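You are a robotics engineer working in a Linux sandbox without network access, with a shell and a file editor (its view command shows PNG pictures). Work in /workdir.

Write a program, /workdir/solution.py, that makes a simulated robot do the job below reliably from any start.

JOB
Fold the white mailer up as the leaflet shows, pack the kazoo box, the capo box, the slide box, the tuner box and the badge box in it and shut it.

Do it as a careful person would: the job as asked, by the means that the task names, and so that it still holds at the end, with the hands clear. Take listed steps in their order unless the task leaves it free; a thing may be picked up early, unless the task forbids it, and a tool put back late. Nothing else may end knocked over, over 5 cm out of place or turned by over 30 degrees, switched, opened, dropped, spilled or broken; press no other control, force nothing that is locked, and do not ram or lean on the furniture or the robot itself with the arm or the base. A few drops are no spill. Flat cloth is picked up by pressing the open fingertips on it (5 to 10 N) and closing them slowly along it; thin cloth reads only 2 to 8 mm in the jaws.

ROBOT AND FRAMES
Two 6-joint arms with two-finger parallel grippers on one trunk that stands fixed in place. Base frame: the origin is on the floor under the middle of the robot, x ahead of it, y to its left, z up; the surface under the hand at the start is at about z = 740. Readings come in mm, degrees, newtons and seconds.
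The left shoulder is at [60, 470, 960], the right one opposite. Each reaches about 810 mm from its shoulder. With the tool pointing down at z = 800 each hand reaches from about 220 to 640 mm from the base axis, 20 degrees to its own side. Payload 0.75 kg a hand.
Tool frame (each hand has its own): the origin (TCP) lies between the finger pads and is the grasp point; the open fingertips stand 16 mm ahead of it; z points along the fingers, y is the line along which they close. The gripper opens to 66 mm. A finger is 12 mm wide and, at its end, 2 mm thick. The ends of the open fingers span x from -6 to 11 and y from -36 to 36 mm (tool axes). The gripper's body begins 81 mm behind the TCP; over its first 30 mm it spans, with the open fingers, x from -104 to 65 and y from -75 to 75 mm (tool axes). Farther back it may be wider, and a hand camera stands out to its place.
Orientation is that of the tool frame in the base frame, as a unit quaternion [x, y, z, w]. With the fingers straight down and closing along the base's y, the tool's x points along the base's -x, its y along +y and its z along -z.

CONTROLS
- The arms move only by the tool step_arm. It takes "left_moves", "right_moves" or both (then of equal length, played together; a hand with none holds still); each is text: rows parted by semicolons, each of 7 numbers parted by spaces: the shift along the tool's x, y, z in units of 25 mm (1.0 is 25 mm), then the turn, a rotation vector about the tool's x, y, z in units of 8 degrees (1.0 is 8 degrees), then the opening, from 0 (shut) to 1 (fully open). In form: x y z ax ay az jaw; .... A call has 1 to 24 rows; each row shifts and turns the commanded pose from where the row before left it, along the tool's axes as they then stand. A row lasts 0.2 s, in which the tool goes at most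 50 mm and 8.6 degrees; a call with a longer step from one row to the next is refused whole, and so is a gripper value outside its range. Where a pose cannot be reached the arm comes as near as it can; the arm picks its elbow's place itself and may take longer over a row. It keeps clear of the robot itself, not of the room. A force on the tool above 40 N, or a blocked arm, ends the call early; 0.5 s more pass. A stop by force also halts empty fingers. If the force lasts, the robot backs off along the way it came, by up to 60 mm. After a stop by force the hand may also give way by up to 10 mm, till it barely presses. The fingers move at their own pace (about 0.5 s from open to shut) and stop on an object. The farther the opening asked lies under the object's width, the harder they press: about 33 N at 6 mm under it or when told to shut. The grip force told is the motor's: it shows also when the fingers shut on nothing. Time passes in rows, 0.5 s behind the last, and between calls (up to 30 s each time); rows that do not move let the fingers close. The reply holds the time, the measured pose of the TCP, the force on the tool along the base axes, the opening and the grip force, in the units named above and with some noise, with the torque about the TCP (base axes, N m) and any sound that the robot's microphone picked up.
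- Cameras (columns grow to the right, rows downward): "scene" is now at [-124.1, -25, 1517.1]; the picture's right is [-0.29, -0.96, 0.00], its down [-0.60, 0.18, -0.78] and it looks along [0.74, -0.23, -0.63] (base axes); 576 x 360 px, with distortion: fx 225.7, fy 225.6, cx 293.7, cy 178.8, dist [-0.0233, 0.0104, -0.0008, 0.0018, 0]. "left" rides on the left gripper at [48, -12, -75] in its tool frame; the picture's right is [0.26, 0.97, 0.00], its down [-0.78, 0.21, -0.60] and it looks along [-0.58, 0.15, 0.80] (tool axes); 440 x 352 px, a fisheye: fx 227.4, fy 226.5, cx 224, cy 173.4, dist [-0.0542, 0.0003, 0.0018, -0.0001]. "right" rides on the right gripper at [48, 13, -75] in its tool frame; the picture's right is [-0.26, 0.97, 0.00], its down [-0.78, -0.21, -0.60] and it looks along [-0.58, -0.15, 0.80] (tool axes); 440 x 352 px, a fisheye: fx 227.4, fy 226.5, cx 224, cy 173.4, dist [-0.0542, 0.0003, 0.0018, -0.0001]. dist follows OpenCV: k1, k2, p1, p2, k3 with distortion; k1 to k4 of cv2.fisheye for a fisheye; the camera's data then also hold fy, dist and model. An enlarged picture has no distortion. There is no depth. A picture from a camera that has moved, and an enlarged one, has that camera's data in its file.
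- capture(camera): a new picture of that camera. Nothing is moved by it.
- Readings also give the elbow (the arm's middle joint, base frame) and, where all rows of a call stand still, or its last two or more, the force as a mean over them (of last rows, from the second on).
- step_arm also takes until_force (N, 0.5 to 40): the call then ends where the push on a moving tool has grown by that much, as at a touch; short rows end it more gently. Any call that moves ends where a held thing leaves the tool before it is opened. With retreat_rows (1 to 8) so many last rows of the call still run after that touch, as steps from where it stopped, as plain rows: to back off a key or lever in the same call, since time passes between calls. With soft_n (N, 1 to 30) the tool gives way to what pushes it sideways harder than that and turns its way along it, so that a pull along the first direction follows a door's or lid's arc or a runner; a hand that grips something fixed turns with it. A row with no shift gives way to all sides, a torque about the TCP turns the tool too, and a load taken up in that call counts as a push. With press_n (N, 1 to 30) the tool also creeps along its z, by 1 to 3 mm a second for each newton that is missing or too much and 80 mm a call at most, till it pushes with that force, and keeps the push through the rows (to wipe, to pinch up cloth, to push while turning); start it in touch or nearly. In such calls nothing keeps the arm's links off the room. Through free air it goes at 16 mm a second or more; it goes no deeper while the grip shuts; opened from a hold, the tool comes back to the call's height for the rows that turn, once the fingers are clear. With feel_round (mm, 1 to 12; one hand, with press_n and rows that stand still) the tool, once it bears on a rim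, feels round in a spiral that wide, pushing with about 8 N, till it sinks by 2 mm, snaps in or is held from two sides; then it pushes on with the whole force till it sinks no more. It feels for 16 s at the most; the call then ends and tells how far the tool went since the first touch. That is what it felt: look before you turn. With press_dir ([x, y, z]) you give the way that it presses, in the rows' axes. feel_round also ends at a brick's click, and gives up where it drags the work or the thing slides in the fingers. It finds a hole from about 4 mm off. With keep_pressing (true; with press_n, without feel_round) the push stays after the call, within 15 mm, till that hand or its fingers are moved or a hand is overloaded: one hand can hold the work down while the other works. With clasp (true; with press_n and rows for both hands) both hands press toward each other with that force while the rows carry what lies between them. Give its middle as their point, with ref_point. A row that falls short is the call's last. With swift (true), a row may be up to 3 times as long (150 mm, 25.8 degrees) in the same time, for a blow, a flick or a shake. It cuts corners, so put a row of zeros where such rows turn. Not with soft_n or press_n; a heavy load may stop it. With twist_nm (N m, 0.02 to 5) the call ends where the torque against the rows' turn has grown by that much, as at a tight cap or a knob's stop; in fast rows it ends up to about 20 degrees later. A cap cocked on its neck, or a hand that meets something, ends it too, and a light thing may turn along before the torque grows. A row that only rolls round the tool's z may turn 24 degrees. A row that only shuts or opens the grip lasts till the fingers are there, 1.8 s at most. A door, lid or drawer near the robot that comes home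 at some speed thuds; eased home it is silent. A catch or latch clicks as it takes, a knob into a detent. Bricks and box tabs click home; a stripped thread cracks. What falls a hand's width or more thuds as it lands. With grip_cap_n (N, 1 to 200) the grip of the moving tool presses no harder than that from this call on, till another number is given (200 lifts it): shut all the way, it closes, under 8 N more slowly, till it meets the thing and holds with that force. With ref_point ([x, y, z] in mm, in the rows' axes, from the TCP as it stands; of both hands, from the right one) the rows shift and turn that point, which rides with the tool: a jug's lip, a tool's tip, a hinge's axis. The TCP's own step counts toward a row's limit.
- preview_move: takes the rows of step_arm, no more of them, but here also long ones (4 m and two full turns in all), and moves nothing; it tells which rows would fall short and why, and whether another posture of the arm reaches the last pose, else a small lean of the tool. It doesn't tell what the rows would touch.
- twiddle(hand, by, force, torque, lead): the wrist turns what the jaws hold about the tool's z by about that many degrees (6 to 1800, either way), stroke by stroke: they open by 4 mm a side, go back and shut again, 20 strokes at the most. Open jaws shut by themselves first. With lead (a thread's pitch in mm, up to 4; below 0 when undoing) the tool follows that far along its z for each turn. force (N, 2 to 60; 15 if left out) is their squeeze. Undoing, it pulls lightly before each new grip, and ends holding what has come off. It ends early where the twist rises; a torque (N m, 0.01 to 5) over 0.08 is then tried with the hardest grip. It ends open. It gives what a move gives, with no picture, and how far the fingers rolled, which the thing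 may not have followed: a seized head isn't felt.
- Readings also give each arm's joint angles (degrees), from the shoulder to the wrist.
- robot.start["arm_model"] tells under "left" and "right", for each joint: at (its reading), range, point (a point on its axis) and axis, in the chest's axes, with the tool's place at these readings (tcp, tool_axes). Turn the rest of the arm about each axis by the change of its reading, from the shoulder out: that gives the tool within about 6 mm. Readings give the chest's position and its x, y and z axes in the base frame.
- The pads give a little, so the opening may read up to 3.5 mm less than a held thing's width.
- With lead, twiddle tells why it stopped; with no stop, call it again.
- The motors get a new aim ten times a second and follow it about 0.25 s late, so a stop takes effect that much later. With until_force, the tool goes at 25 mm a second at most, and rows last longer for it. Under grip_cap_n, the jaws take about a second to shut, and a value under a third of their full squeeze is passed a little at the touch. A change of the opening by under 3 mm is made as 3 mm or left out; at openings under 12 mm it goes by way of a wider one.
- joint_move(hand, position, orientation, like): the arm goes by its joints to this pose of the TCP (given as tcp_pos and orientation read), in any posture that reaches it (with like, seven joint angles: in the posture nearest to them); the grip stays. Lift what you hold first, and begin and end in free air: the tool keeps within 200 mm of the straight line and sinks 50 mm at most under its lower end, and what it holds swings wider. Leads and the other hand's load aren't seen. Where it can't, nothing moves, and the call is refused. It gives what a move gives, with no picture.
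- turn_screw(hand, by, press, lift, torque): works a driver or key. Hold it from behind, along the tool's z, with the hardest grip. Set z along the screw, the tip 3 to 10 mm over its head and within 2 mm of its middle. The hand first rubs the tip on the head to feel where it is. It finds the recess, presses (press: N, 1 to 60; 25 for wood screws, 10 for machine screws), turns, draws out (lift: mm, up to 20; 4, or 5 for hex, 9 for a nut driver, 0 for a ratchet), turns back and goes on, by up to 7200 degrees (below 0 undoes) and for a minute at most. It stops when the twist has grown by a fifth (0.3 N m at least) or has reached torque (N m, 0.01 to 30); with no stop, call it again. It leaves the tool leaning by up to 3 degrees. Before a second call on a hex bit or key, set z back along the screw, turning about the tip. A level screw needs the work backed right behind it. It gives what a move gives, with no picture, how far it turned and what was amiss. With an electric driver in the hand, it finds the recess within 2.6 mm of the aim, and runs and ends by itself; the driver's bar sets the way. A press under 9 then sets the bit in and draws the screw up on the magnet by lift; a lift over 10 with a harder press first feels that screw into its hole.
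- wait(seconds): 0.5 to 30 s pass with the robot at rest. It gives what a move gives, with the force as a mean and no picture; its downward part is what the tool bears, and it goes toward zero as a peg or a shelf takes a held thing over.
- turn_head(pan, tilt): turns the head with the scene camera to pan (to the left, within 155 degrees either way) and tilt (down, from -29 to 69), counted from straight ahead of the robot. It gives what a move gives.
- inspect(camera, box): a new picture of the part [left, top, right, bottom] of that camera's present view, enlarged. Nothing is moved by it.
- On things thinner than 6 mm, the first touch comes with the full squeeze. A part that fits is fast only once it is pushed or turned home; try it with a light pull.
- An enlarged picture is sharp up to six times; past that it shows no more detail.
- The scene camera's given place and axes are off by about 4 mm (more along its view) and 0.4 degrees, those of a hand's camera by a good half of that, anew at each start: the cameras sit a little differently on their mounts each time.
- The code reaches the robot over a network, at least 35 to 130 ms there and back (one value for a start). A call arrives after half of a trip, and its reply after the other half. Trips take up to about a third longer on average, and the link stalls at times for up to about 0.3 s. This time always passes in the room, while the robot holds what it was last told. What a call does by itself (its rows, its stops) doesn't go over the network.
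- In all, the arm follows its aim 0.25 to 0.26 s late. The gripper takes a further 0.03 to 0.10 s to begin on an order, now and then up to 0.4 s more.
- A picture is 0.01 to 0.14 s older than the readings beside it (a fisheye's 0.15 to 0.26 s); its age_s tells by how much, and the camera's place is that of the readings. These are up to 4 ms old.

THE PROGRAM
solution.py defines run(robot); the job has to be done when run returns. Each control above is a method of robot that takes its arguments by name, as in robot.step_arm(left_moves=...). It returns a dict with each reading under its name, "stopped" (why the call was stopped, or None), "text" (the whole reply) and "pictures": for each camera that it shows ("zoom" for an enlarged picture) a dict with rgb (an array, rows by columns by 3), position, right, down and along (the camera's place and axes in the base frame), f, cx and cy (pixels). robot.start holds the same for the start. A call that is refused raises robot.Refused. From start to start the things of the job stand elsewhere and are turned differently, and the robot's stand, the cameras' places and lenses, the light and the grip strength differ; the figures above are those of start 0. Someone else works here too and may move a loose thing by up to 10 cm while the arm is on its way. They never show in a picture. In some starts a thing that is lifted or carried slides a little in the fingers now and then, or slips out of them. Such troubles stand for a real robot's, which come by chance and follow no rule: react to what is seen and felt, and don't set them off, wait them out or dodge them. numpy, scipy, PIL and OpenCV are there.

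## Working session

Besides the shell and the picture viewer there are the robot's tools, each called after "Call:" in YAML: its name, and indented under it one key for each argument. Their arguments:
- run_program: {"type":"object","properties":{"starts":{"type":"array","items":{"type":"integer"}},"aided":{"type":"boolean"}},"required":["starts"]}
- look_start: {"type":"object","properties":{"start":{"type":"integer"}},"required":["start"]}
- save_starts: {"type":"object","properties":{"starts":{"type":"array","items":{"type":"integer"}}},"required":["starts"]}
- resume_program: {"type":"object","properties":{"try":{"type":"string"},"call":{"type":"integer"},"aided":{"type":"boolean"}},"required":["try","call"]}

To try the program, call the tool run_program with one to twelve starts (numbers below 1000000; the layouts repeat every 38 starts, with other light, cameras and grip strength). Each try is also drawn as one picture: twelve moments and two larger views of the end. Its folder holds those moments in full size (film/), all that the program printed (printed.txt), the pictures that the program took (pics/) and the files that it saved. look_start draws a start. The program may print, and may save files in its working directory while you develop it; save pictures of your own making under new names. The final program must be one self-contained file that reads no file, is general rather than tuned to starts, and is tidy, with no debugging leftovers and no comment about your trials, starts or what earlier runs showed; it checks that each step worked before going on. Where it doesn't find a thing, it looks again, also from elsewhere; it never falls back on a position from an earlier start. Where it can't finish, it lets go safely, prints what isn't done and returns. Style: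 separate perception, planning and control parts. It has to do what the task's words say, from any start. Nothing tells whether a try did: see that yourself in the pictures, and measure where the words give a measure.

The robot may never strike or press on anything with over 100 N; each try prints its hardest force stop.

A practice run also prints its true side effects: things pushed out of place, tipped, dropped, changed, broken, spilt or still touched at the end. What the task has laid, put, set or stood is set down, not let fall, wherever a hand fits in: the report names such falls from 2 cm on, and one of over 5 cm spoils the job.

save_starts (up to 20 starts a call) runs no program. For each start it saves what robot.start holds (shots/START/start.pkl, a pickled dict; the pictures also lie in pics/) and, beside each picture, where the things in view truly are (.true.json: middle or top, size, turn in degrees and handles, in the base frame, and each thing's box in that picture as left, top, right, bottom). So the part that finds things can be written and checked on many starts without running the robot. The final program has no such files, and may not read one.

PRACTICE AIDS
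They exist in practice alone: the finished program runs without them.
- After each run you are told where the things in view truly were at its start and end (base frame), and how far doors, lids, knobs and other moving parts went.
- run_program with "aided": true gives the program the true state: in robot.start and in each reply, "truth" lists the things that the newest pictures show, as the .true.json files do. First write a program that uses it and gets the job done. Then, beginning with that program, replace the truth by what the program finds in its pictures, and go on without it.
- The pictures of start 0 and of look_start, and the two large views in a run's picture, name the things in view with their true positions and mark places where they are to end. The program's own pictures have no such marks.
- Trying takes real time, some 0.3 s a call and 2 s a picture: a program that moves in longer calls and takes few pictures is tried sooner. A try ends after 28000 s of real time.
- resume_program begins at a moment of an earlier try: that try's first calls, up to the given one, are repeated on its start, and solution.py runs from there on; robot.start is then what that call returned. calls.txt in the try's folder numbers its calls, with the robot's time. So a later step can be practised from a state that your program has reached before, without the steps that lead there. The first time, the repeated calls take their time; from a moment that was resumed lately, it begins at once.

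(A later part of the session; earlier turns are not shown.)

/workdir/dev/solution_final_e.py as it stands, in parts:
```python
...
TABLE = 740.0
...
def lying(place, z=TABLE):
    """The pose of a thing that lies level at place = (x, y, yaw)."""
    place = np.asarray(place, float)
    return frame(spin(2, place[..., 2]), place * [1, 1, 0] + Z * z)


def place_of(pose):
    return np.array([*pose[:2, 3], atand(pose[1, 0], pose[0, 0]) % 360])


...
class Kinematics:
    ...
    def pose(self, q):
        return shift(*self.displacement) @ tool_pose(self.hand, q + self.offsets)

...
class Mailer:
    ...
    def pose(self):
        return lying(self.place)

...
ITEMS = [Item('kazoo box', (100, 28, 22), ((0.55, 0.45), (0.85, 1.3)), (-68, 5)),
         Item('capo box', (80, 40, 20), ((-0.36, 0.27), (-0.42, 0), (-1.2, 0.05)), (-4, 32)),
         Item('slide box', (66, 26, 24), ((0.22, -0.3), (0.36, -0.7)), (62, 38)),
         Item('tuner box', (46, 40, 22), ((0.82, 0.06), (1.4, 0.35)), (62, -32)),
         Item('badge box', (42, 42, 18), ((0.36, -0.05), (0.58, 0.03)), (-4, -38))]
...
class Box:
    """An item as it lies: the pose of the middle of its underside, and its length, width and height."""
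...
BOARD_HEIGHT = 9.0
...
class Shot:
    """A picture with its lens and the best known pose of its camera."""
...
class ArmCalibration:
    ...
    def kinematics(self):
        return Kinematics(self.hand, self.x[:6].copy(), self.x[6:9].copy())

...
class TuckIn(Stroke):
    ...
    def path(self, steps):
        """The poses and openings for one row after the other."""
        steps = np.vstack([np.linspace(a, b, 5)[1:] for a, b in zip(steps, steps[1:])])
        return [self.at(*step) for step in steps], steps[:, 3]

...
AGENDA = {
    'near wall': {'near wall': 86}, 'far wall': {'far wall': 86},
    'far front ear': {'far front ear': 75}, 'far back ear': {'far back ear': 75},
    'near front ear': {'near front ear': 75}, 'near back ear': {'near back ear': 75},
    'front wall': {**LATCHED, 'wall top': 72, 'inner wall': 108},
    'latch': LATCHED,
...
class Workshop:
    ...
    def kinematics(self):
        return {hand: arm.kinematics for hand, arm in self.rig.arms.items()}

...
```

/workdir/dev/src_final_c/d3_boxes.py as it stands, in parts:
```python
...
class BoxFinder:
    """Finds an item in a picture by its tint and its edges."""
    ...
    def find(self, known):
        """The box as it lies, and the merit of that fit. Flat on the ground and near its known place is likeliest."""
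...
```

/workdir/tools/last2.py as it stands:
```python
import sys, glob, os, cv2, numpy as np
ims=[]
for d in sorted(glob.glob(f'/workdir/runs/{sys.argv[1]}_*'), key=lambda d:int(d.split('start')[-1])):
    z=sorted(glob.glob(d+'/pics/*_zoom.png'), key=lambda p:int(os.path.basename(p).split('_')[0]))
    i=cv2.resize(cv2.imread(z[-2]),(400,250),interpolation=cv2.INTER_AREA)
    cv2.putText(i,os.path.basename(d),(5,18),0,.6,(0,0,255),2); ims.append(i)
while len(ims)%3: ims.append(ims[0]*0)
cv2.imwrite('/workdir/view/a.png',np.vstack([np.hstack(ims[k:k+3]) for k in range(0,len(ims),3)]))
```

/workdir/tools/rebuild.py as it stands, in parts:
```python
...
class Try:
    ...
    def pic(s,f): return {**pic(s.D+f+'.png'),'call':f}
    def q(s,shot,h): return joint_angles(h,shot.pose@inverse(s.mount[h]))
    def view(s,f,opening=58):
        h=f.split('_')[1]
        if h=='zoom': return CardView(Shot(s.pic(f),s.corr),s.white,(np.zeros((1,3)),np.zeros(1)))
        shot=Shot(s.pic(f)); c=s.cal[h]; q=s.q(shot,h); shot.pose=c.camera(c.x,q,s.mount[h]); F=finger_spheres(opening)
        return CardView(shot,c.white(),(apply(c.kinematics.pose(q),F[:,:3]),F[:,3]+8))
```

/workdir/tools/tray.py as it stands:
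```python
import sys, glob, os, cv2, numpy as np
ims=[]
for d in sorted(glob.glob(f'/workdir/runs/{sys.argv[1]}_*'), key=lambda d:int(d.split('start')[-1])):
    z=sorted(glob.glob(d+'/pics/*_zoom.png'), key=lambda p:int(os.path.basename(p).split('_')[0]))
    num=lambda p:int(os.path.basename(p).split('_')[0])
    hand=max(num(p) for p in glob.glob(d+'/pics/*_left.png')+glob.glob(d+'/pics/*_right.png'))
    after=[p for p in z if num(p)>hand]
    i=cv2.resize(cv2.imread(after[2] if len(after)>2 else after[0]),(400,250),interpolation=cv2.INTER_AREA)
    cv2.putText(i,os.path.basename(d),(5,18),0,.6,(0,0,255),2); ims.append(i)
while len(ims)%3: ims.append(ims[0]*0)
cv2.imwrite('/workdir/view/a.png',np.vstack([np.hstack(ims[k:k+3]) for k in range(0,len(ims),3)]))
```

```bash
cd /workdir; python3 tools/last2.py 145 && cp view/a.png view/end145.png; python3 tools/tray.py 145 && cp view/a.png view/tray145.png; cat src/e4_packing.py; cat tools/rebuild.py | head -80
```

```text
# ======================================================================================================
# Planning: bringing a box to its slot
# ======================================================================================================

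CARRY_HEIGHT, FINGER_PLAY = 72.0, 18.0
RELAY_PLACES = grid(span(290, 540, 25), span(-150, 250, 25), span(0, 330, 30))


@dataclass
class Transfer:
    hand: str
    grasp: np.ndarray       # the tool's pose in the box's frame
    width: float            # between the fingers; 0 if their shut tips slide the box
    goal: np.ndarray        # the box's pose at the end
    into_tray: bool

    @property
    def opening(self):
        return self.width and self.width + FINGER_PLAY

    def over(self, box_pose):
        """The tool's pose at carrying height above a box."""
        return shift(z=CARRY_HEIGHT) @ box_pose @ self.grasp


def grasps_of(size):
    """Tool poses in a box's frame, with the width between the fingers and the lean of the hand."""
    options = [(along, across, lean, sign) for along, across in ((X, Y), (Y, X))
               if across @ size < FULL_OPENING - FINGER_PLAY
               for lean in (0, 12, -12, 24, -24, 35, -35, 45, -45, 54, -54) for sign in (1, -1)]
    poses = [pointing(along * (8 * sind(lean) - along @ size * np.trunc(lean / 34) * 0.2)
                      + (5.5 + 4 * abs(sind(lean))) * Z, leaning(lean, along), sign * across)
             for along, across, lean, sign in options]
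    _, acrosses, leans, _ = zip(*options)
    return np.array(poses), np.array(acrosses) @ size, np.array(leans)


def touches_of(size):
    """Tool poses in a box's frame with the shut fingertips on its top, and the lean of the hand."""
    options = grid((0, -0.25, 0.25), (0, 20, 35, 48), span(0, 330, 30), (1, -1))
    poses = [pointing(size * [along, 0, 1] + (6 * sind(lean) - 1) * Z,
                      leaning(lean, spin(2, heading) @ X), sign * spin(2, heading) @ Y)
             for along, lean, heading, sign in options]
    return np.array(poses), options[:, 1] + 80 * np.abs(options[:, 0])


def plan_peek(arms, room, spot):
    """A hand and a pose from which its camera looks down on a spot of the table, or None."""
    poses, _, leans = grasps_of(np.array([40, 40, 20]))
    poses = shift(*spot + 30 * Z) @ poses @ shift(25, 0, -150)
    merits = {hand: np.minimum(ease(arm, room, poses[:, None]), 10) - 0.1 * np.abs(leans) for hand, arm in arms.items()}
    hand = max(merits, key=lambda hand: merits[hand].max())
    return (hand, poses[merits[hand].argmax()]) if merits[hand].max() > 0 else None


def slot_poses(item, mailer):
    """The ways in which a box may lie in its slot."""
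    turns = (90, 270, 0, 180) if item.size[0] - item.size[1] < 8 else (90, 270)
    return mailer.pose @ lying([(*item.slot, yaw) for yaw in turns], CARD)


class TransferPlanner:
    """Finds a hand that can take a box to its slot, or else to a place from which the other hand can.

    A box that is awkward to grasp is first slid to a better place. Grasps that have failed are avoided.
    """
    GOOD, AWKWARD, HOPELESS = 7.0, -2.5, -11.0

    def __init__(self, arms, room, survey, mailer, box, others, failures):
        self.arms, self.room, self.survey = arms, room, survey
        self.mailer, self.box, self.failures = mailer, box, failures
        self.grasps, self.widths, self.leans = grasps_of(box.size)
        self.card = apply(mailer.pose, shell(mailer.angles))
        self.obstacles = cKDTree(np.vstack([self.card] + [other.skin() for other in others]))

    def leeway(self, hand, poses, opening):
        """How well a hand comes down to each of these poses."""
        paths = np.stack([poses, shift(z=CARRY_HEIGHT / 2) @ poses, shift(z=CARRY_HEIGHT) @ poses], -3)
        leeway = np.minimum(joint_leeway(joint_path(self.arms[hand], paths)).min(-1), AMPLE)
        some, spheres = leeway > -8, np.vstack([HAND_SPHERES, finger_spheres(opening)])
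        body = apply(poses[some], HAND_SPHERES[:, :3])
        room, table = ((free - HAND_SPHERES[:, 3]).min(1) for free in (self.room.clearance(body), body[..., 2] - TABLE))
        things = self.obstacles.query(apply(paths[some], spheres[:, :3]), distance_upper_bound=60)[0] - spheres[:, 3]
        leeway[some] = np.min([leeway[some], room / 2, 1.5 * room, table / 2, things.min((1, 2)) + 4], 0)
        for failed_hand, failed in self.failures:
            gaps = poses - failed
            alike = (norm(gaps[..., :3, 3]) < 25) & (norm(gaps[..., :3, :3]).max(-1) < 0.3)
            leeway = np.where(alike & (hand == failed_hand), np.minimum(leeway, 3) - 4, leeway)
        return leeway

    def merits(self, hand, boxes):
        """How well a hand gets at boxes that lie at these poses, for each of them and each grasp."""
        merits = np.zeros((len(boxes), len(self.grasps)))
        for width in set(self.widths):
            some = self.widths == width
            merits[:, some] = self.leeway(hand, boxes[:, None] @ self.grasps[some], width + FINGER_PLAY)
        return merits - 0.06 * np.abs(self.leans)

    def ground(self, places, margin):
        """For places of the box: whether it lies on the board, whether on the table, and the room round it."""
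        rim = apply(lying(places), grid(span(-0.5, 0.5, 0.25), (-0.5, 0.5), [0]) * (self.box.size + 2 * margin))
        rows, columns = np.moveaxis(np.rint(map_cells(rim)).astype(int), -1, 0)
        on_table = (self.room.clearance(rim + 3 * Z).min(1) > 0) & (self.room.inset(rim).min(1) > 10)
        under_card = map_mask(cv2.convexHull(self.card[:, :2].astype(np.float32))[:, 0])
        room = np.where(under_card[rows, columns].any(1), 0, self.obstacles.query(rim + 18 * Z)[0].min(1))
        return self.survey.board[rows, columns].mean(1), on_table, room

    def relay_poses(self):
        """Free places on the table and on the board."""
        on_board, on_table, room = self.ground(RELAY_PLACES, 12)
        free = ((on_board == 1) | on_table) & (room > 18)
        return lying(RELAY_PLACES[free], TABLE + BOARD_HEIGHT * on_board[free, None])

    def plan_slide(self):
        """The best way to slide the box, with its merit."""
        ways = np.array([distance * spin(2, heading) @ X
                         for distance in (30, 50, 75, 100, 125) for heading in range(0, 360, 20)])
        place = place_of(self.box.pose)
        on_board, on_table, _ = self.ground(place + ways, 0)
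        room = np.min([self.ground(place + share * ways, 0)[2] for share in (0.25, 0.5, 0.75, 1)], 0)
        goals = frame(p=ways - on_table[:, None] * (self.box.pose[2, 3] - TABLE) * Z) @ self.box.pose
        worth = np.minimum(np.max([self.merits(hand, goals).max(1) for hand in SIDE], 0), 5) - norm(ways) / 50
        worth -= 20 * ((on_board < 0.75) & ~on_table) + np.maximum(6 - room, 0)
        (touches, oddness), options = touches_of(self.box.size), []
        for hand in SIDE:
            at_first = self.leeway(hand, self.box.pose @ touches, 0)
            for i in np.argsort(-worth)[:8]:
                merits = np.minimum(at_first, self.leeway(hand, goals[i] @ touches, 0)) - 0.03 * oddness
                options.append((min(merits.max(), worth[i]) + 0.05 * (merits.max() + worth[i]),
                                Transfer(hand, touches[merits.argmax()], 0, goals[i], False)))
        return max(options, key=lambda option: option[0])

    def plan(self):
        slots, relays = slot_poses(self.box.item, self.mailer), self.relay_poses()
        taking = {hand: self.merits(hand, self.box.pose[None]) for hand in SIDE}
        easiest = max(merits.max() for merits in taking.values())
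        if easiest < self.AWKWARD:
            merit, slide = self.plan_slide()
            if merit > max(easiest + 1, self.HOPELESS):
                return slide
        putting = {hand: self.merits(hand, slots) for hand in SIDE}
        options = [(np.minimum(taking[hand], putting[hand]), hand, slots) for hand in SIDE]
        if max(merits.max() for merits, _, _ in options) < self.GOOD and len(relays):
            at_relay = {hand: self.merits(hand, relays) for hand in SIDE}
            onward = np.max([np.minimum(at_relay[hand], putting[hand].max(0)).max(1) for hand in SIDE], 0)
            turns = turn_vector(relays @ inverse(self.box.pose))
            detour = norm((relays - self.box.pose)[:, :3, 3]) / 200 + norm(turns) / 200
            for hand in SIDE:
                merits = np.minimum(np.minimum(taking[hand], at_relay[hand]), onward[:, None])
                options.append((merits - 3 - detour[:, None], hand, relays))
        merits, hand, goals = max(options, key=lambda option: option[0].max())
        if merits.max() < self.HOPELESS:
            raise OutOfReach(f'the {self.box.item.name} is out of reach')
        goal, grasp = np.unravel_index(merits.argmax(), merits.shape)
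        return Transfer(hand, self.grasps[grasp], self.widths[grasp], goals[goal], goals is slots)
"""rebuilds what a final-build try had learnt, from its pictures"""
from S import *
class Try:
    def __init__(s,run):
        s.D=f'/workdir/runs/{run}/pics/'; s.fs=sorted((os.path.basename(f)[:-4] for f in glob.glob(s.D+'*.png')),key=lambda f:int(f.split('_')[0]))
        st=start(0)[0]; s.mount={h:inverse(read_pose(st,h))@stated_pose(st['pictures'][h]) for h in SIDE}
        fs=[f for f in s.fs if not f.startswith('000')]; scene=Shot(s.pic(fs[0])); place,_=find_blank(scene)
        place,s.corr,_=level_scene_camera(Shot(s.pic(fs[1])),place); s.blank=Mailer(place); s.scene=Shot(scene.picture,s.corr); s.white=card_white(s.scene,s.blank)
        s.survey=survey_table(Shot(s.pic(fs[2]),s.corr),s.blank.pose); s.cal={}
        for h in SIDE:
            c=ArmCalibration(h,s.blank)
            for f in [f for f in fs[:35] if f.endswith(h)][:14]:
                shot=Shot(s.pic(f)); c.add(shot,s.q(shot,h),s.mount[h])
            s.cal[h]=c; print(h,len(c.views),np.median(np.abs(c.residuals(c.x))).round(2),c.x)
    def pic(s,f): return {**pic(s.D+f+'.png'),'call':f}
    def q(s,shot,h): return joint_angles(h,shot.pose@inverse(s.mount[h]))
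    def view(s,f,opening=58):
        h=f.split('_')[1]
        if h=='zoom': return CardView(Shot(s.pic(f),s.corr),s.white,(np.zeros((1,3)),np.zeros(1)))
        shot=Shot(s.pic(f)); c=s.cal[h]; q=s.q(shot,h); shot.pose=c.camera(c.x,q,s.mount[h]); F=finger_spheres(opening)
        return CardView(shot,c.white(),(apply(c.kinematics.pose(q),F[:,:3]),F[:,3]+8))
```

View /workdir/view/end145.png

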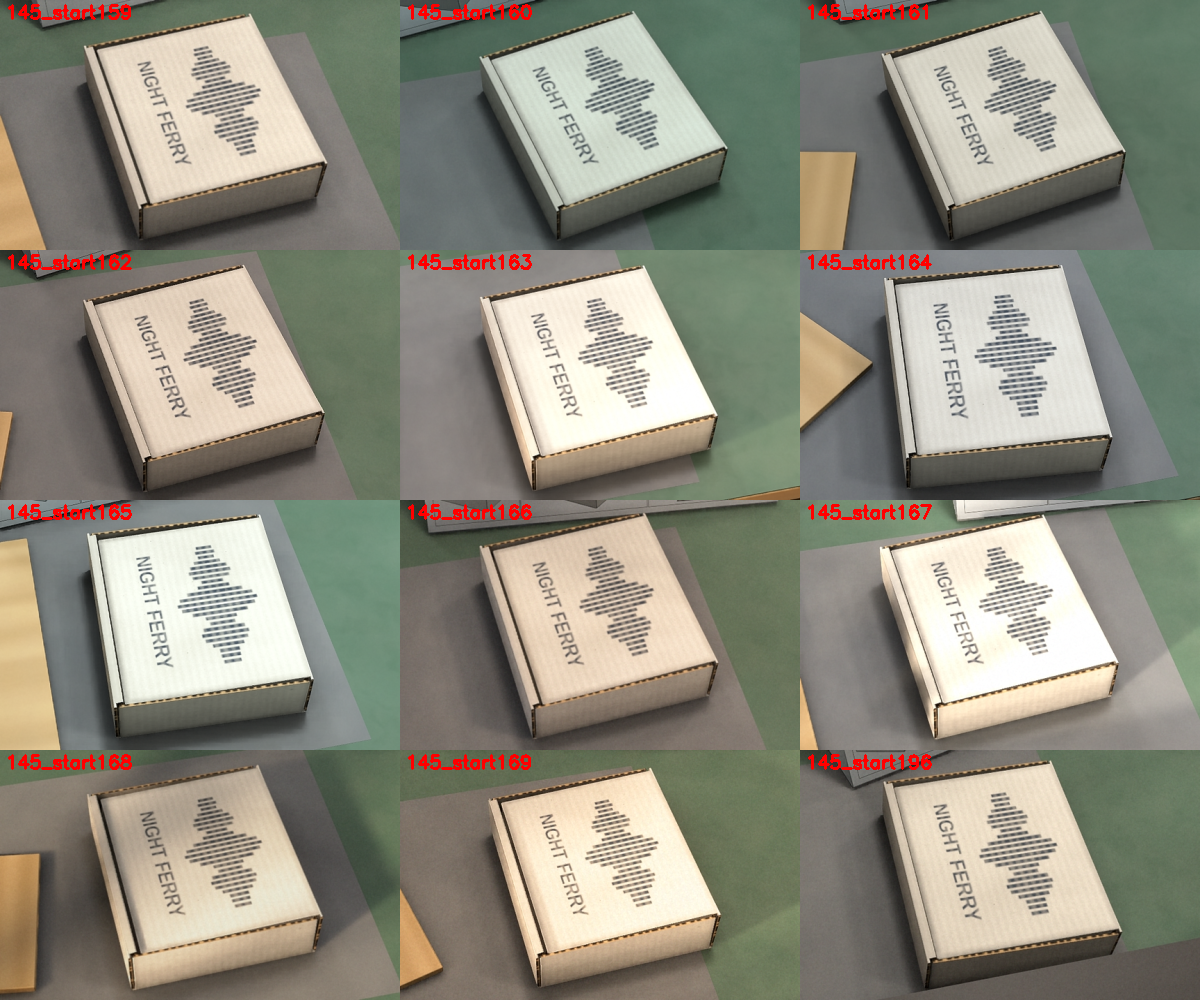

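View /workdir/view/tray145.png

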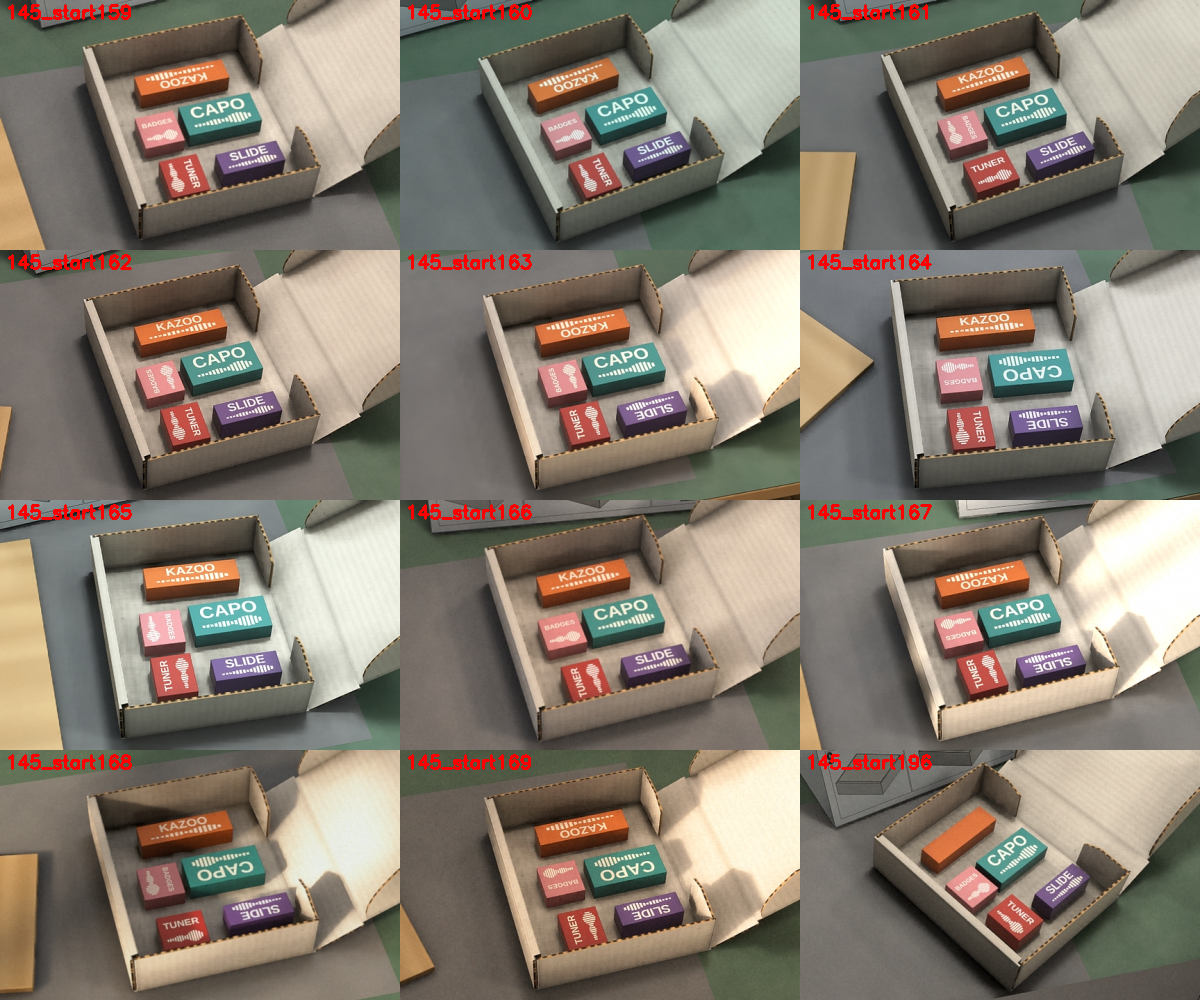

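```bash
cd /workdir; python3 - <<'EOF'
import glob, os, cv2, numpy as np, json
d='runs/145_start196'
num=lambda p:int(os.path.basename(p).split('_')[0])
z=sorted(glob.glob(d+'/pics/*.png'), key=num)
# zooms in which orange fills a good part
sel=[]
for p in z:
    if num(p)<850 or 'zoom' not in p: continue
    i=cv2.imread(p); h=cv2.cvtColor(i,cv2.COLOR_BGR2HSV)
    m=(h[...,0]>6)&(h[...,0]<16)&(h[...,1]>150)&(h[...,2]>80)
    c=m[m.shape[0]//3:2*m.shape[0]//3,m.shape[1]//3:2*m.shape[1]//3].mean()
    if c>0.15: sel.append(p)
print(len(sel),[num(p) for p in sel])
print([ (num(p),os.path.basename(p).split('_')[1][0]) for p in z if num(p)>850 and 'zoom' not in p])
sel=sel[::max(1,len(sel)//30)][:36]
ims=[]
for p in sel:
    i=cv2.resize(cv2.imread(p),(240,170),interpolation=cv2.INTER_AREA)
    cv2.putText(i,str(num(p)),(5,18),0,.6,(0,0,255),2); ims.append(i)
while len(ims)%6: ims.append(ims[0]*0)
cv2.imwrite('view/a.png',np.vstack([np.hstack(ims[k:k+6]) for k in range(0,len(ims),6)]))
EOF
```

```text
63 [986, 1008, 1024, 1034, 1045, 1053, 1066, 1073, 1100, 1112, 1119, 1132, 1139, 1149, 1160, 1168, 1181, 1188, 1216, 1227, 1235, 1248, 1255, 1265, 1276, 1283, 1297, 1304, 1330, 1341, 1348, 1362, 1369, 1379, 1395, 1421, 1432, 1440, 1460, 1467, 1479, 1516, 1538, 1575, 1582, 1595, 1631, 1651, 1688, 1708, 1715, 1747, 1754, 1767, 1774, 1784, 1785, 1796, 1808, 1825, 1848, 1876, 2004]
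[(993, 'l'), (997, 'r'), (1000, 'l'), (1007, 'l'), (1012, 'l'), (1030, 'l'), (1041, 'l'), (1044, 'l'), (1059, 'l'), (1062, 'l'), (1065, 'l'), (1079, 'l'), (1107, 'l'), (1111, 'l'), (1125, 'l'), (1128, 'l'), (1131, 'l'), (1145, 'l'), (1156, 'l'), (1159, 'l'), (1174, 'l'), (1177, 'l'), (1180, 'l'), (1194, 'l'), (1223, 'l'), (1226, 'l'), (1241, 'l'), (1244, 'l'), (1247, 'l'), (1261, 'l'), (1272, 'l'), (1275, 'l'), (1289, 'l'), (1292, 'l'), (1296, 'l'), (1310, 'l'), (1337, 'l'), (1340, 'l'), (1354, 'l'), (1357, 'l'), (1361, 'l'), (1375, 'l'), (1386, 'l'), (1390, 'r'), (1394, 'l'), (1399, 'l'), (1428, 'l'), (1431, 'l'), (1446, 'l'), (1449, 'r'), (1453, 'r'), (1466, 'l'), (1470, 'l'), (1485, 'r'), (1489, 'r'), (1524, 'l'), (1528, 'l'), (1545, 'l'), (1549, 'l'), (1581, 'l'), (1586, 'l'), (1601, 'l'), (1605, 'l'), (1637, 'l'), (1641, 'l'), (1658, 'r'), (1662, 'r'), (1695, 'l'), (1698, 'l'), (1714, 'l'), (1719, 'l'), (1753, 'l'), (1758, 'l'), (1773, 'r'), (1778, 'r'), (1791, 'l'), (1795, 'r'), (1800, 'r'), (1814, 'l'), (1818, 'l'), (1833, 'l'), (1835, 'l'), (1854, 'r'), (1856, 'r'), (1860, 'r'), (1883, 'r'), (1887, 'r'), (1911, 'r'), (1915, 'r'), (1938, 'r'), (1942, 'r'), (1964, 'l'), (1968, 'l'), (1983, 'r'), (1987, 'r')]
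```

View /workdir/view/a.png

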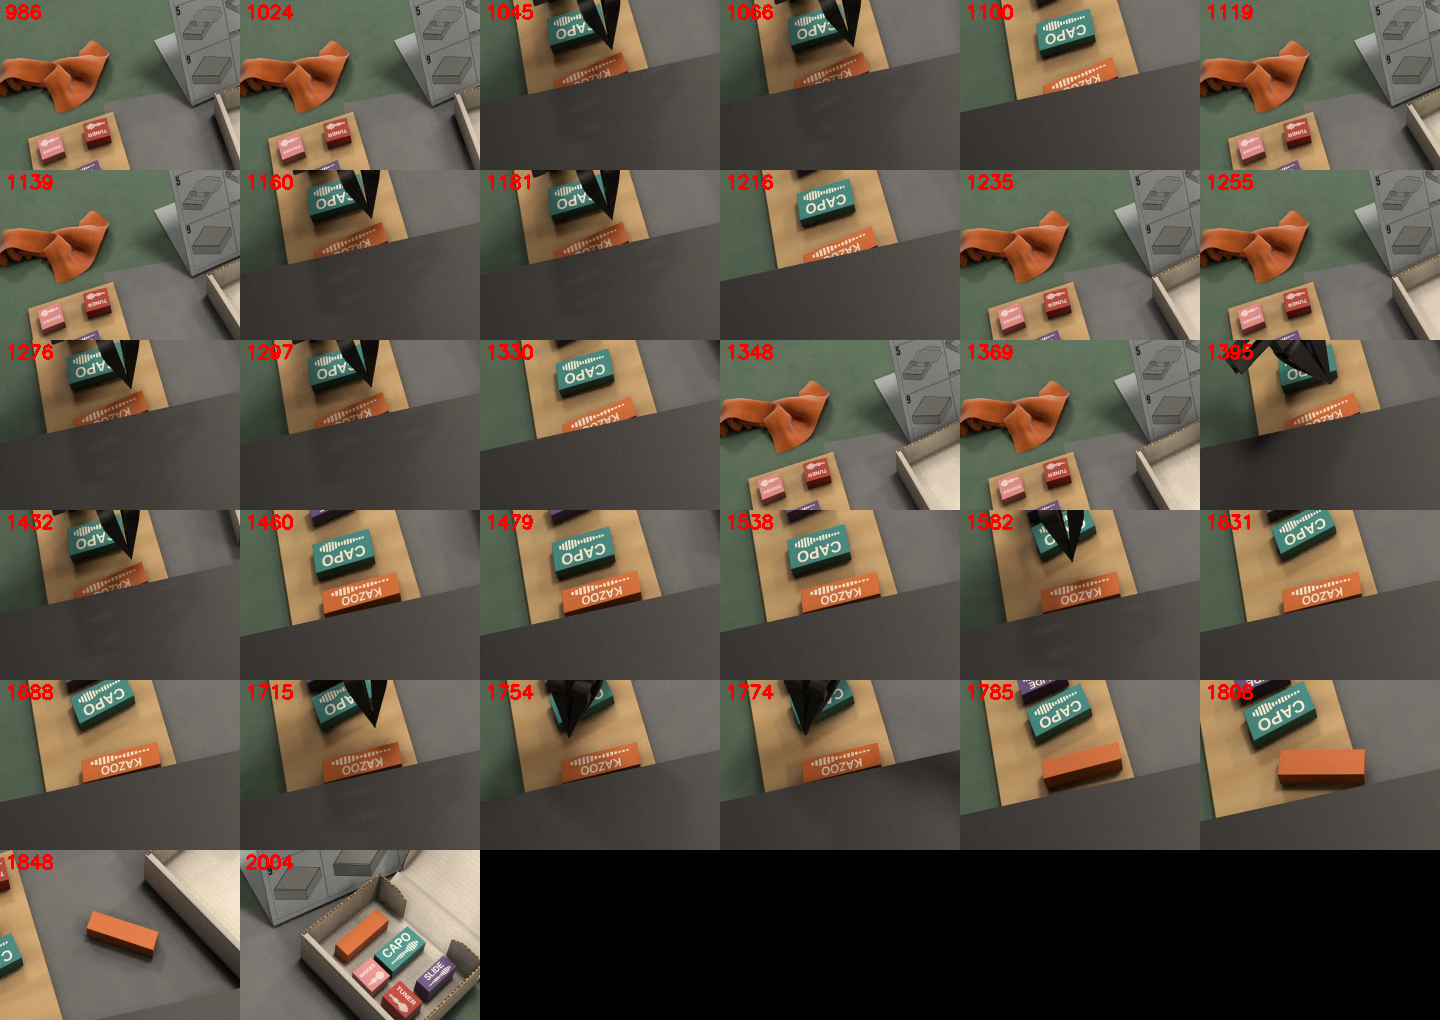

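```bash
cd /workdir; cat src/d3_boxes.py; cd tools; export OMP_NUM_THREADS=1 PYTHONPATH=$PYTHONPATH:.; cat > /tmp/r196.py <<'EOF'
from rebuild import *
import pickle
t=Try('145_start196')
item=ITEMS[0]
m=Mailer(np.array([400.,-230,160]),AGENDA and {k:0 for k in t.blank.angles})
m=Mailer(np.array([400.,-330,180]))
known=Box(item,lying([(217,66,102)],TABLE+BOARD_HEIGHT)[0],item.size)
for f in t.fs:
    n=int(f.split('_')[0])
    if (990<n<1135 or 1380<n<1720) and not f.endswith('zoom') or n in (1045,1100,1460,1479,1538,1631,1688):
        v=t.view(f,0)
        b,mer=BoxFinder(v,item,m,t.survey.board,[]).find(known)
        h=f.split('_')[1]
        tcp=t.cal[h].kinematics.pose(t.q(Shot(t.pic(f)),h)) if h!='zoom' else None
        print(f,round(mer,2),None if b is None else (place_of(b.pose).round(1),b.pose[2,3].round(1),b.size.round(1)), None if tcp is None else (tcp[:3,3].round(0),tcp[:3,2].round(2)))
EOF
timeout 280 python3 /tmp/r196.py 2>&1 | cut -c1-220
```

```text
# ======================================================================================================
# Perception: the boxes
# ======================================================================================================
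# A tint is a range of colours, given by a line through pairs of log(red / green) and log(green / blue).

SURROUNDINGS = {'felt, grey and wood': ((-0.21, 0.15), (0, 0), (0.15, 0.25), (0.3, 0.8)),
                'shaded card': ((0, 0), (0.12, 0.08)), 'blue cloth': ((-0.2, -0.25), (-0.7, -0.6))}
CUBE_EDGES = np.array([np.roll([0, a, b], axis) for axis in range(3) for a in (-1, 1) for b in (-1, 1)], float)


def tint_mask(shot, white, tint):
    """How surely each pixel is nearer to one tint than to all others, from 0 to 1."""
    chroma = -np.diff(np.log(cv2.GaussianBlur(shot.rgb, (0, 0), 0.7) / white + 0.03), axis=2)

    def distance(*tints):
        gaps = []
        for first, last in (pair for line in tints for pair in zip(line, line[1:])):
            offset, along = chroma - first, np.subtract(last, first)
            gaps.append(norm(offset - np.clip(offset @ along / (along @ along), 0, 1)[..., None] * along))
        return np.min(gaps, 0)

    others = [*SURROUNDINGS.values(), *(item.tint for item in ITEMS if item.tint != tint)]
    return np.clip(0.5 + (distance(*others) - distance(tint)) / 0.12, 0, 1).astype(np.float32)


def panels_before(shot, mailer, point):
    """The pixels in which the mailer's panels would hide things near a point."""
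    mask = np.zeros(shot.rgb.shape[:2], np.uint8)
    for panel, pose in zip(PANELS.values(), panel_frames(mailer)):
        if np.prod(apply(inverse(pose), [point, shot.pose[:3, 3]])[:, 2]) < 0:
            corners = shot.project(apply(pose, np.c_[panel.outline, np.full(len(panel.outline), CARD / 2)]))
            cv2.fillPoly(mask, [np.clip(corners, -1e4, 1e4).astype(np.int32)], 1)
    return cv2.dilate(mask, np.ones((7, 7)))


class BoxFinder:
    """Finds an item in a picture by its tint and its edges."""

    def __init__(self, view, item, mailer, board, others):
        self.shot, self.item, self.mailer, self.board, self.others = view.shot, item, mailer, board, others
        mask = tint_mask(view.shot, view.white, item.tint)
        self.patches = cv2.morphologyEx((mask > 0.5).astype(np.uint8), cv2.MORPH_OPEN, np.ones((3, 3)))
        self.free = np.maximum(view.looks[..., 3], self.patches)
        self.solid = cv2.morphologyEx(mask, cv2.MORPH_CLOSE, np.ones((11, 11)))
        self.tones = np.log(cv2.GaussianBlur(view.shot.rgb, (0, 0), 0.7) + 25)
        self.eye, self.layers = view.shot.pose[:3, 3], {}

    def floors(self, point):
        """The heights on which a box near a point may rest: the ground there, and the tops of other boxes."""
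        cell = tuple(np.clip(map_cells(point), 0, np.array(self.board.shape) - 1).astype(int))
        in_tray = label_at(LABELS, apply(inverse(self.mailer.pose), point)) == 0
        tops = [other.skin()[:, 2].max() for other in self.others if norm((other.skin() - point)[:, :2]).min() < 25]
        return [TABLE + (CARD if in_tray else BOARD_HEIGHT * self.board[cell])] + sorted(tops)[-1:]

    def seeds(self):
        """Points at half a box's height behind the largest patches of the tint."""
        whole = cv2.morphologyEx(self.patches, cv2.MORPH_CLOSE, np.ones((7, 7)))
        _, _, stats, centres = cv2.connectedComponentsWithStats(whole)
        points = grid(span(100, 1000, 4), span(-900, 700, 4), [TABLE + 16])
        pixels, seeds = self.shot.project(points), []
        for label in 1 + np.argsort(-stats[1:, cv2.CC_STAT_AREA])[:4]:
            point = points[norm(pixels - centres[label]).argmin()]
            if 250 < stats[label, cv2.CC_STAT_AREA] * (norm(point - self.eye) / self.shot.picture['f']) ** 2 < 9000:
                seeds.append(point)
        return seeds

    def poses(self, rows, size, floor):
        """Poses of the box's middle for rows of x, y, yaw and two tilts, with its lowest corner on the floor."""
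        R = spin(2, rows[:, 2]) @ spin(0, rows[:, 3]) @ spin(1, rows[:, 4])
        return frame(R, np.c_[rows[:, :2], floor + np.abs(R[:, 2]) @ size / 2])

    def agreement(self, poses, size, free, slack):
        """For each pose: how well its edges agree with the picture, from 0 to 1, and the share that is in view."""
        points = (CUBE_EDGES[:, None] / 2 + (1 - np.abs(CUBE_EDGES))[:, None] * span(-0.42, 0.42, 0.14)[:, None]) * size
        faces = (apply(inverse(poses), self.eye)[:, None] * CUBE_EDGES > size / 2).sum(-1)[..., None]
        pixels = self.shot.project(apply(poses, points.reshape(-1, 3))).reshape(len(poses), 12, -1, 2)
        chords = (pixels[:, :, -1] - pixels[:, :, 0])[:, :, None]
        normals = unit(chords[..., ::-1] * [1, -1])
        normals = normals * np.sign(((pixels - pixels.mean((1, 2), keepdims=True)) * normals).sum(-1, keepdims=True))
        if slack not in self.layers:
            self.layers[slack] = cv2.GaussianBlur(self.solid, (0, 0), 0.7 + slack / 2)
        inside, outside = (sample(self.layers[slack], pixels + reach * normals) for reach in (-2.8 - slack, 2 + slack))
        contrast = saturated(norm(sample(self.tones, pixels + normals) - sample(self.tones, pixels - normals)), 0.25)
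        crisp = 0.4 * (slack < 2)
        on_silhouette = (1 - crisp) * (inside - outside) + crisp * contrast
        values = np.where(faces == 1, on_silhouette, np.minimum(contrast + 0.4, 1))
        weights = norm(chords) * ((faces == 1) + crisp * (faces == 2)) * np.ones(pixels.shape[2])
        known = weights * sample(free, pixels) * self.shot.holds(pixels) / weights.sum((1, 2), keepdims=True)
        return (values * known).sum((1, 2)), known.sum((1, 2))

    def fit(self, seed, size, floor, tilts):
        """The best pose near a seed, and its merit."""
        free = self.free * (1 - panels_before(self.shot, self.mailer, seed))
        scale = self.shot.picture['f'] / norm(seed - self.eye)
        middle = seed + (self.eye - seed) * (floor + size[2] / 2 - seed[2]) / (self.eye - seed)[2]
        rows = grid(span(-14, 14, 7), span(-14, 14, 7), span(0, 165, 15), tilts, tilts) + np.r_[middle[:2], 0, 0, 0]
        for step in (4, 2, 1, 0.5, 0.5):
            slack = int(step * scale)
            merits = in_batches(lambda some: self.agreement(self.poses(some, size, floor), size, free, slack)[0], rows)
            changes = grid(*[(-1, 0, 1)] * 3, *[np.sign(tilts)] * 2) * [step, step, 1.8 * step, 2.5 * step, 2.5 * step]
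            rows = (rows[np.argsort(-merits)[:6], None] + changes).reshape(-1, 5)
        poses = self.poses(rows, size, floor)
        merits, shares = self.agreement(poses, size, free, 0)
        best = merits.argmax()
        return poses[best] @ shift(z=-size[2] / 2), merits[best] / (0.7 * shares[best] + 0.3)

    def find(self, known):
        """The box as it lies, and the merit of that fit. Flat on the ground and near its known place is likeliest."""
        flat, found = np.array(self.item.size, float), [(None, 0.0)]
        sides = [size for size in (flat[[0, 2, 1]], flat[[1, 2, 0]]) if size[2] < 47]
        for seed in self.seeds():
            ground, *tops = self.floors(seed)
            ways = ([(flat, ground, (0,), 0)] + [(size, ground, (0,), 0.05) for size in sides]
                    + [(flat, top, (0,), 0.05) for top in tops]
                    + [(flat, ground, (-24, 0, 24), 0.13 - 0.05 * len(tops))])
            for size, floor, tilts, oddness in ways:
                oddness += 0.15 * bool(known and norm(seed - known.pose[:3, 3]) > 150)
                if max(merit for _, merit in found) < 0.9 - oddness:
                    pose, merit = self.fit(seed, size, floor, tilts)
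                    found.append((Box(self.item, pose, size), merit - oddness))
        return max(found, key=lambda each: each[1])
left 10 0.19 [ 0.4  0.4  0.5  0.2  3.3 -2.  14.  -2.3  4.2  1.8  1.7 -2.4  0.1  0.  -0.   0.3]
right 13 0.26 [ -1.3   0.2  -0.1   2.6  -0.8  -2.1 -10.5  -7.4   0.8   2.9  -0.1  -1.2   0.1   0.2   0.    0.3]
993_left 0.41 (array([328.5, 330.9,  29.9]), np.float64(768.5), array([100.,  28.,  22.])) (array([326.,  82., 942.]), array([ 0.,  0., -1.]))
997_right 0.0 None (array([ 331., -285.,  937.]), array([ 0.,  0., -1.]))
1000_left 0.74 (array([216.2,  55. , 102.3]), np.float64(749.0), array([100.,  28.,  22.])) (array([308.,  -1., 941.]), array([ 0., -0., -1.]))
1007_left 0.37 (array([215. ,  40. , 101.4]), np.float64(749.0), array([100.,  28.,  22.])) (array([228.,  60., 858.]), array([-0.6, -0.1, -0.8]))
1012_left 0.66 (array([212.2,  60. , 101.4]), np.float64(749.0), array([100.,  28.,  22.])) (array([224.,  63., 799.]), array([-0.6, -0.1, -0.8]))
1030_left 0.82 (array([208.9,  51.9, 100.8]), np.float64(749.0), array([100.,  28.,  22.])) (array([266.,  24., 953.]), array([-0.2, -0. , -1. ]))
1041_left 0.69 (array([202.8,  43.1, 101.4]), np.float64(740.0), array([100.,  28.,  22.])) (array([219.,  62., 859.]), array([-0.6, -0.5, -0.7]))
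1044_left 0.32 (array([200.5,  77.1,  99.6]), np.float64(740.0), array([100.,  28.,  22.])) (array([219.,  22., 848.]), array([-0.6, -0.1, -0.8]))
1045_zoom 0.45 (array([209.6,  54.7, 100.5]), np.float64(749.0), array([100.,  28.,  22.])) None
1059_left 0.82 (array([209.9,  52.7, 100.8]), np.float64(749.0), array([100.,  28.,  22.])) (array([248.,  45., 937.]), array([-0.4, -0. , -0.9]))
1062_left 0.68 (array([203.8,  42. , 101.4]), np.float64(740.0), array([100.,  28.,  22.])) (array([220.,  63., 858.]), array([-0.6, -0.5, -0.7]))
1065_left 0.3 (array([199. ,  90.1, 100.8]), np.float64(740.0), array([100.,  28.,  22.])) (array([221.,  22., 848.]), array([-0.6, -0.1, -0.8]))
1079_left 0.82 (array([208.9,  53.2, 100.8]), np.float64(749.0), array([100.,  28.,  22.])) (array([247.,  45., 938.]), array([-0.4,  0. , -0.9]))
1100_zoom 0.43 (array([227.6,  57.2,  90. ]), np.float64(749.0), array([100.,  28.,  22.])) None
1107_left 0.7 (array([202.8,  42.6, 101.4]), np.float64(740.0), array([100.,  28.,  22.])) (array([220.,  62., 859.]), array([-0.6, -0.5, -0.7]))
1111_left 0.28 (array([201. ,  76.2,  99.6]), np.float64(740.0), array([100.,  28.,  22.])) (array([217.,  23., 850.]), array([-0.6, -0.1, -0.8]))
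1125_left 0.82 (array([207.9,  53.2, 100.8]), np.float64(749.0), array([100.,  28.,  22.])) (array([246.,  45., 937.]), array([-0.4,  0. , -0.9]))
1128_left 0.67 (array([203.4,  42.1, 101.4]), np.float64(740.0), array([100.,  28.,  22.])) (array([218.,  61., 859.]), array([-0.6, -0.5, -0.7]))
1131_left 0.32 (array([201. ,  74.6, 102.3]), np.float64(740.0), array([100.,  28.,  22.])) (array([221.,  22., 849.]), array([-0.6, -0.1, -0.8]))
1386_left 0.71 (array([202.3,  43.1, 101.4]), np.float64(740.0), array([100.,  28.,  22.])) (array([220.,  62., 860.]), array([-0.6, -0.5, -0.7]))
1390_right 0.7 (array([203.6,  57.2, 100.5]), np.float64(749.0), array([100.,  28.,  22.])) (array([219.,  17., 847.]), array([-0.6,  0.2, -0.8]))
1394_left 0.48 (array([205.4,  23.9, 102.3]), np.float64(740.0), array([100.,  28.,  22.])) (array([220.,  40., 860.]), array([-0.6, -0.5, -0.7]))
1399_left 0.58 (array([202.6,  51.5, 103.6]), np.float64(748.9), array([100.,  28.,  22.])) (array([225.,  36., 801.]), array([-0.6, -0.5, -0.7]))
1428_left 0.69 (array([202.8,  42.1, 101.4]), np.float64(740.0), array([100.,  28.,  22.])) (array([220.,  62., 859.]), array([-0.6, -0.5, -0.7]))
1431_left 0.28 (array([201.1,  75.8, 103.9]), np.float64(765.4), array([100.,  28.,  22.])) (array([218.,  22., 849.]), array([-0.6, -0.1, -0.8]))
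1446_left 0.82 (array([208.4,  53.2, 100.8]), np.float64(749.0), array([100.,  28.,  22.])) (array([248.,  43., 940.]), array([-0.4, -0. , -0.9]))
1449_right 0.66 (array([205.2,  55.9,  98.7]), np.float64(749.0), array([100.,  28.,  22.])) (array([226.,  29., 856.]), array([-0.5,  0.2, -0.8]))
1453_right 0.68 (array([209.3,  54.6, 100.5]), np.float64(749.0), array([100.,  28.,  22.])) (array([220.,  27., 797.]), array([-0.5,  0.2, -0.8]))
1460_zoom 0.69 (array([224.6,  50.9,  90.9]), np.float64(749.0), array([100.,  22.,  28.])) None
1466_left 0.2 (array([220.5,  12.5,   3.6]), np.float64(749.0), array([100.,  28.,  22.])) (array([235.,  33., 861.]), array([-0.5, -0.3, -0.8]))
1470_left 0.42 (array([225.8,  30.6,  92.7]), np.float64(749.0), array([100.,  28.,  22.])) (array([238.,  31., 800.]), array([-0.5, -0.3, -0.8]))
1479_zoom 0.7 (array([224.6,  50.9,  90.9]), np.float64(749.0), array([100.,  22.,  28.])) None
1485_right 0.68 (array([219.2,  53.8,  92.4]), np.float64(749.0), array([100.,  28.,  22.])) (array([237.,  24., 853.]), array([-0.5,  0.3, -0.8]))
1489_right 0.69 (array([224.1,  48. ,  93.3]), np.float64(749.0), array([100.,  28.,  22.])) (array([229.,  21., 794.]), array([-0.5,  0.3, -0.8]))
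1524_left 0.54 (array([219. ,  39.8,  90.9]), np.float64(749.0), array([100.,  28.,  22.])) (array([230.,  28., 860.]), array([-0.6, -0.4, -0.7]))
1528_left 0.84 (array([218.5,  46. ,  91.8]), np.float64(749.0), array([100.,  28.,  22.])) (array([229.,  18., 801.]), array([-0.6, -0.4, -0.7]))
1538_zoom 0.71 (array([226.1,  46.7,  90. ]), np.float64(754.7), array([100.,  28.,  22.])) None
1545_left 0.77 (array([218.6,  45.2,  90.9]), np.float64(749.0), array([100.,  28.,  22.])) (array([233.,  52., 860.]), array([-0.6, -0.4, -0.7]))
1549_left 0.9 (array([219.3,  45.9,  91.8]), np.float64(749.0), array([100.,  28.,  22.])) (array([229.,  48., 800.]), array([-0.6, -0.4, -0.7]))
1581_left 0.34 (array([220. ,  -1.5,  90.9]), np.float64(749.0), array([100.,  28.,  22.])) (array([233.,  47., 859.]), array([-0.6, -0. , -0.8]))
1586_left 0.66 (array([219.6,  46.9,  90.9]), np.float64(749.0), array([100.,  28.,  22.])) (array([231.,  48., 799.]), array([-0.6, -0. , -0.8]))
1601_left 0.68 (array([217. ,  44.4,  92.7]), np.float64(749.0), array([100.,  28.,  22.])) (array([231.,  76., 859.]), array([-0.5, -0.3, -0.8]))
1605_left 0.68 (array([219.6,  46.4,  90.9]), np.float64(749.0), array([100.,  28.,  22.])) (array([223.,  77., 799.]), array([-0.5, -0.3, -0.8]))
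1631_zoom 0.69 (array([225.6,  44.7,  90. ]), np.float64(754.7), array([100.,  28.,  22.])) None
1637_left 0.82 (array([217.5,  42. ,  90.9]), np.float64(749.0), array([100.,  28.,  22.])) (array([232.,  75., 861.]), array([-0.6, -0.4, -0.7]))
1641_left 0.88 (array([218.6,  44. ,  91.8]), np.float64(749.0), array([100.,  28.,  22.])) (array([226.,  72., 801.]), array([-0.6, -0.4, -0.7]))
1658_right 0.76 (array([217.6,  46. ,  92.7]), np.float64(749.0), array([100.,  28.,  22.])) (array([232.,  19., 859.]), array([-0.7,  0.4, -0.7]))
1662_right 0.75 (array([219.2,  43.9,  90.9]), np.float64(749.0), array([100.,  28.,  22.])) (array([229.,  21., 801.]), array([-0.7,  0.3, -0.7]))
1688_zoom 0.68 (array([225.8,  44.7,  90. ]), np.float64(755.0), array([100.,  28.,  22.])) None
1695_left 0.84 (array([218. ,  43.5,  90.9]), np.float64(749.0), array([100.,  28.,  22.])) (array([230.,  71., 861.]), array([-0.7, -0. , -0.7]))
1698_left 0.85 (array([218. ,  44.7,  90.9]), np.float64(749.0), array([100.,  28.,  22.])) (array([229.,  68., 801.]), array([-0.7, -0. , -0.7]))
1714_left 0.26 (array([221. ,  56.8,  99.7]), np.float64(781.8), array([100.,  28.,  22.])) (array([232.,  21., 858.]), array([-0.6, -0. , -0.8]))
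1719_left 0.64 (array([219.7,  43.8,  91.8]), np.float64(749.0), array([100.,  28.,  22.])) (array([232.,  20., 799.]), array([-0.6, -0. , -0.8]))
```

```bash
cd /workdir; python3 - <<'EOF'
import cv2, numpy as np, glob
d='runs/145_start196/pics/'
ims=[]
for n in (993,997,1000,1007,1012,1030,1041,1044,1059,1062,1065,1079,1466,1470,1524,1528):
    p=[f for f in glob.glob(d+f'{n}_*.png')][0]
    i=cv2.resize(cv2.imread(p),(385,308)); cv2.putText(i,p.split('/')[-1],(5,18),0,.6,(0,0,255),2); ims.append(i)
cv2.imwrite('view/a.png',np.vstack([np.hstack(ims[k:k+4]) for k in range(0,len(ims),4)]))
EOF
```

```text
(no output)
```

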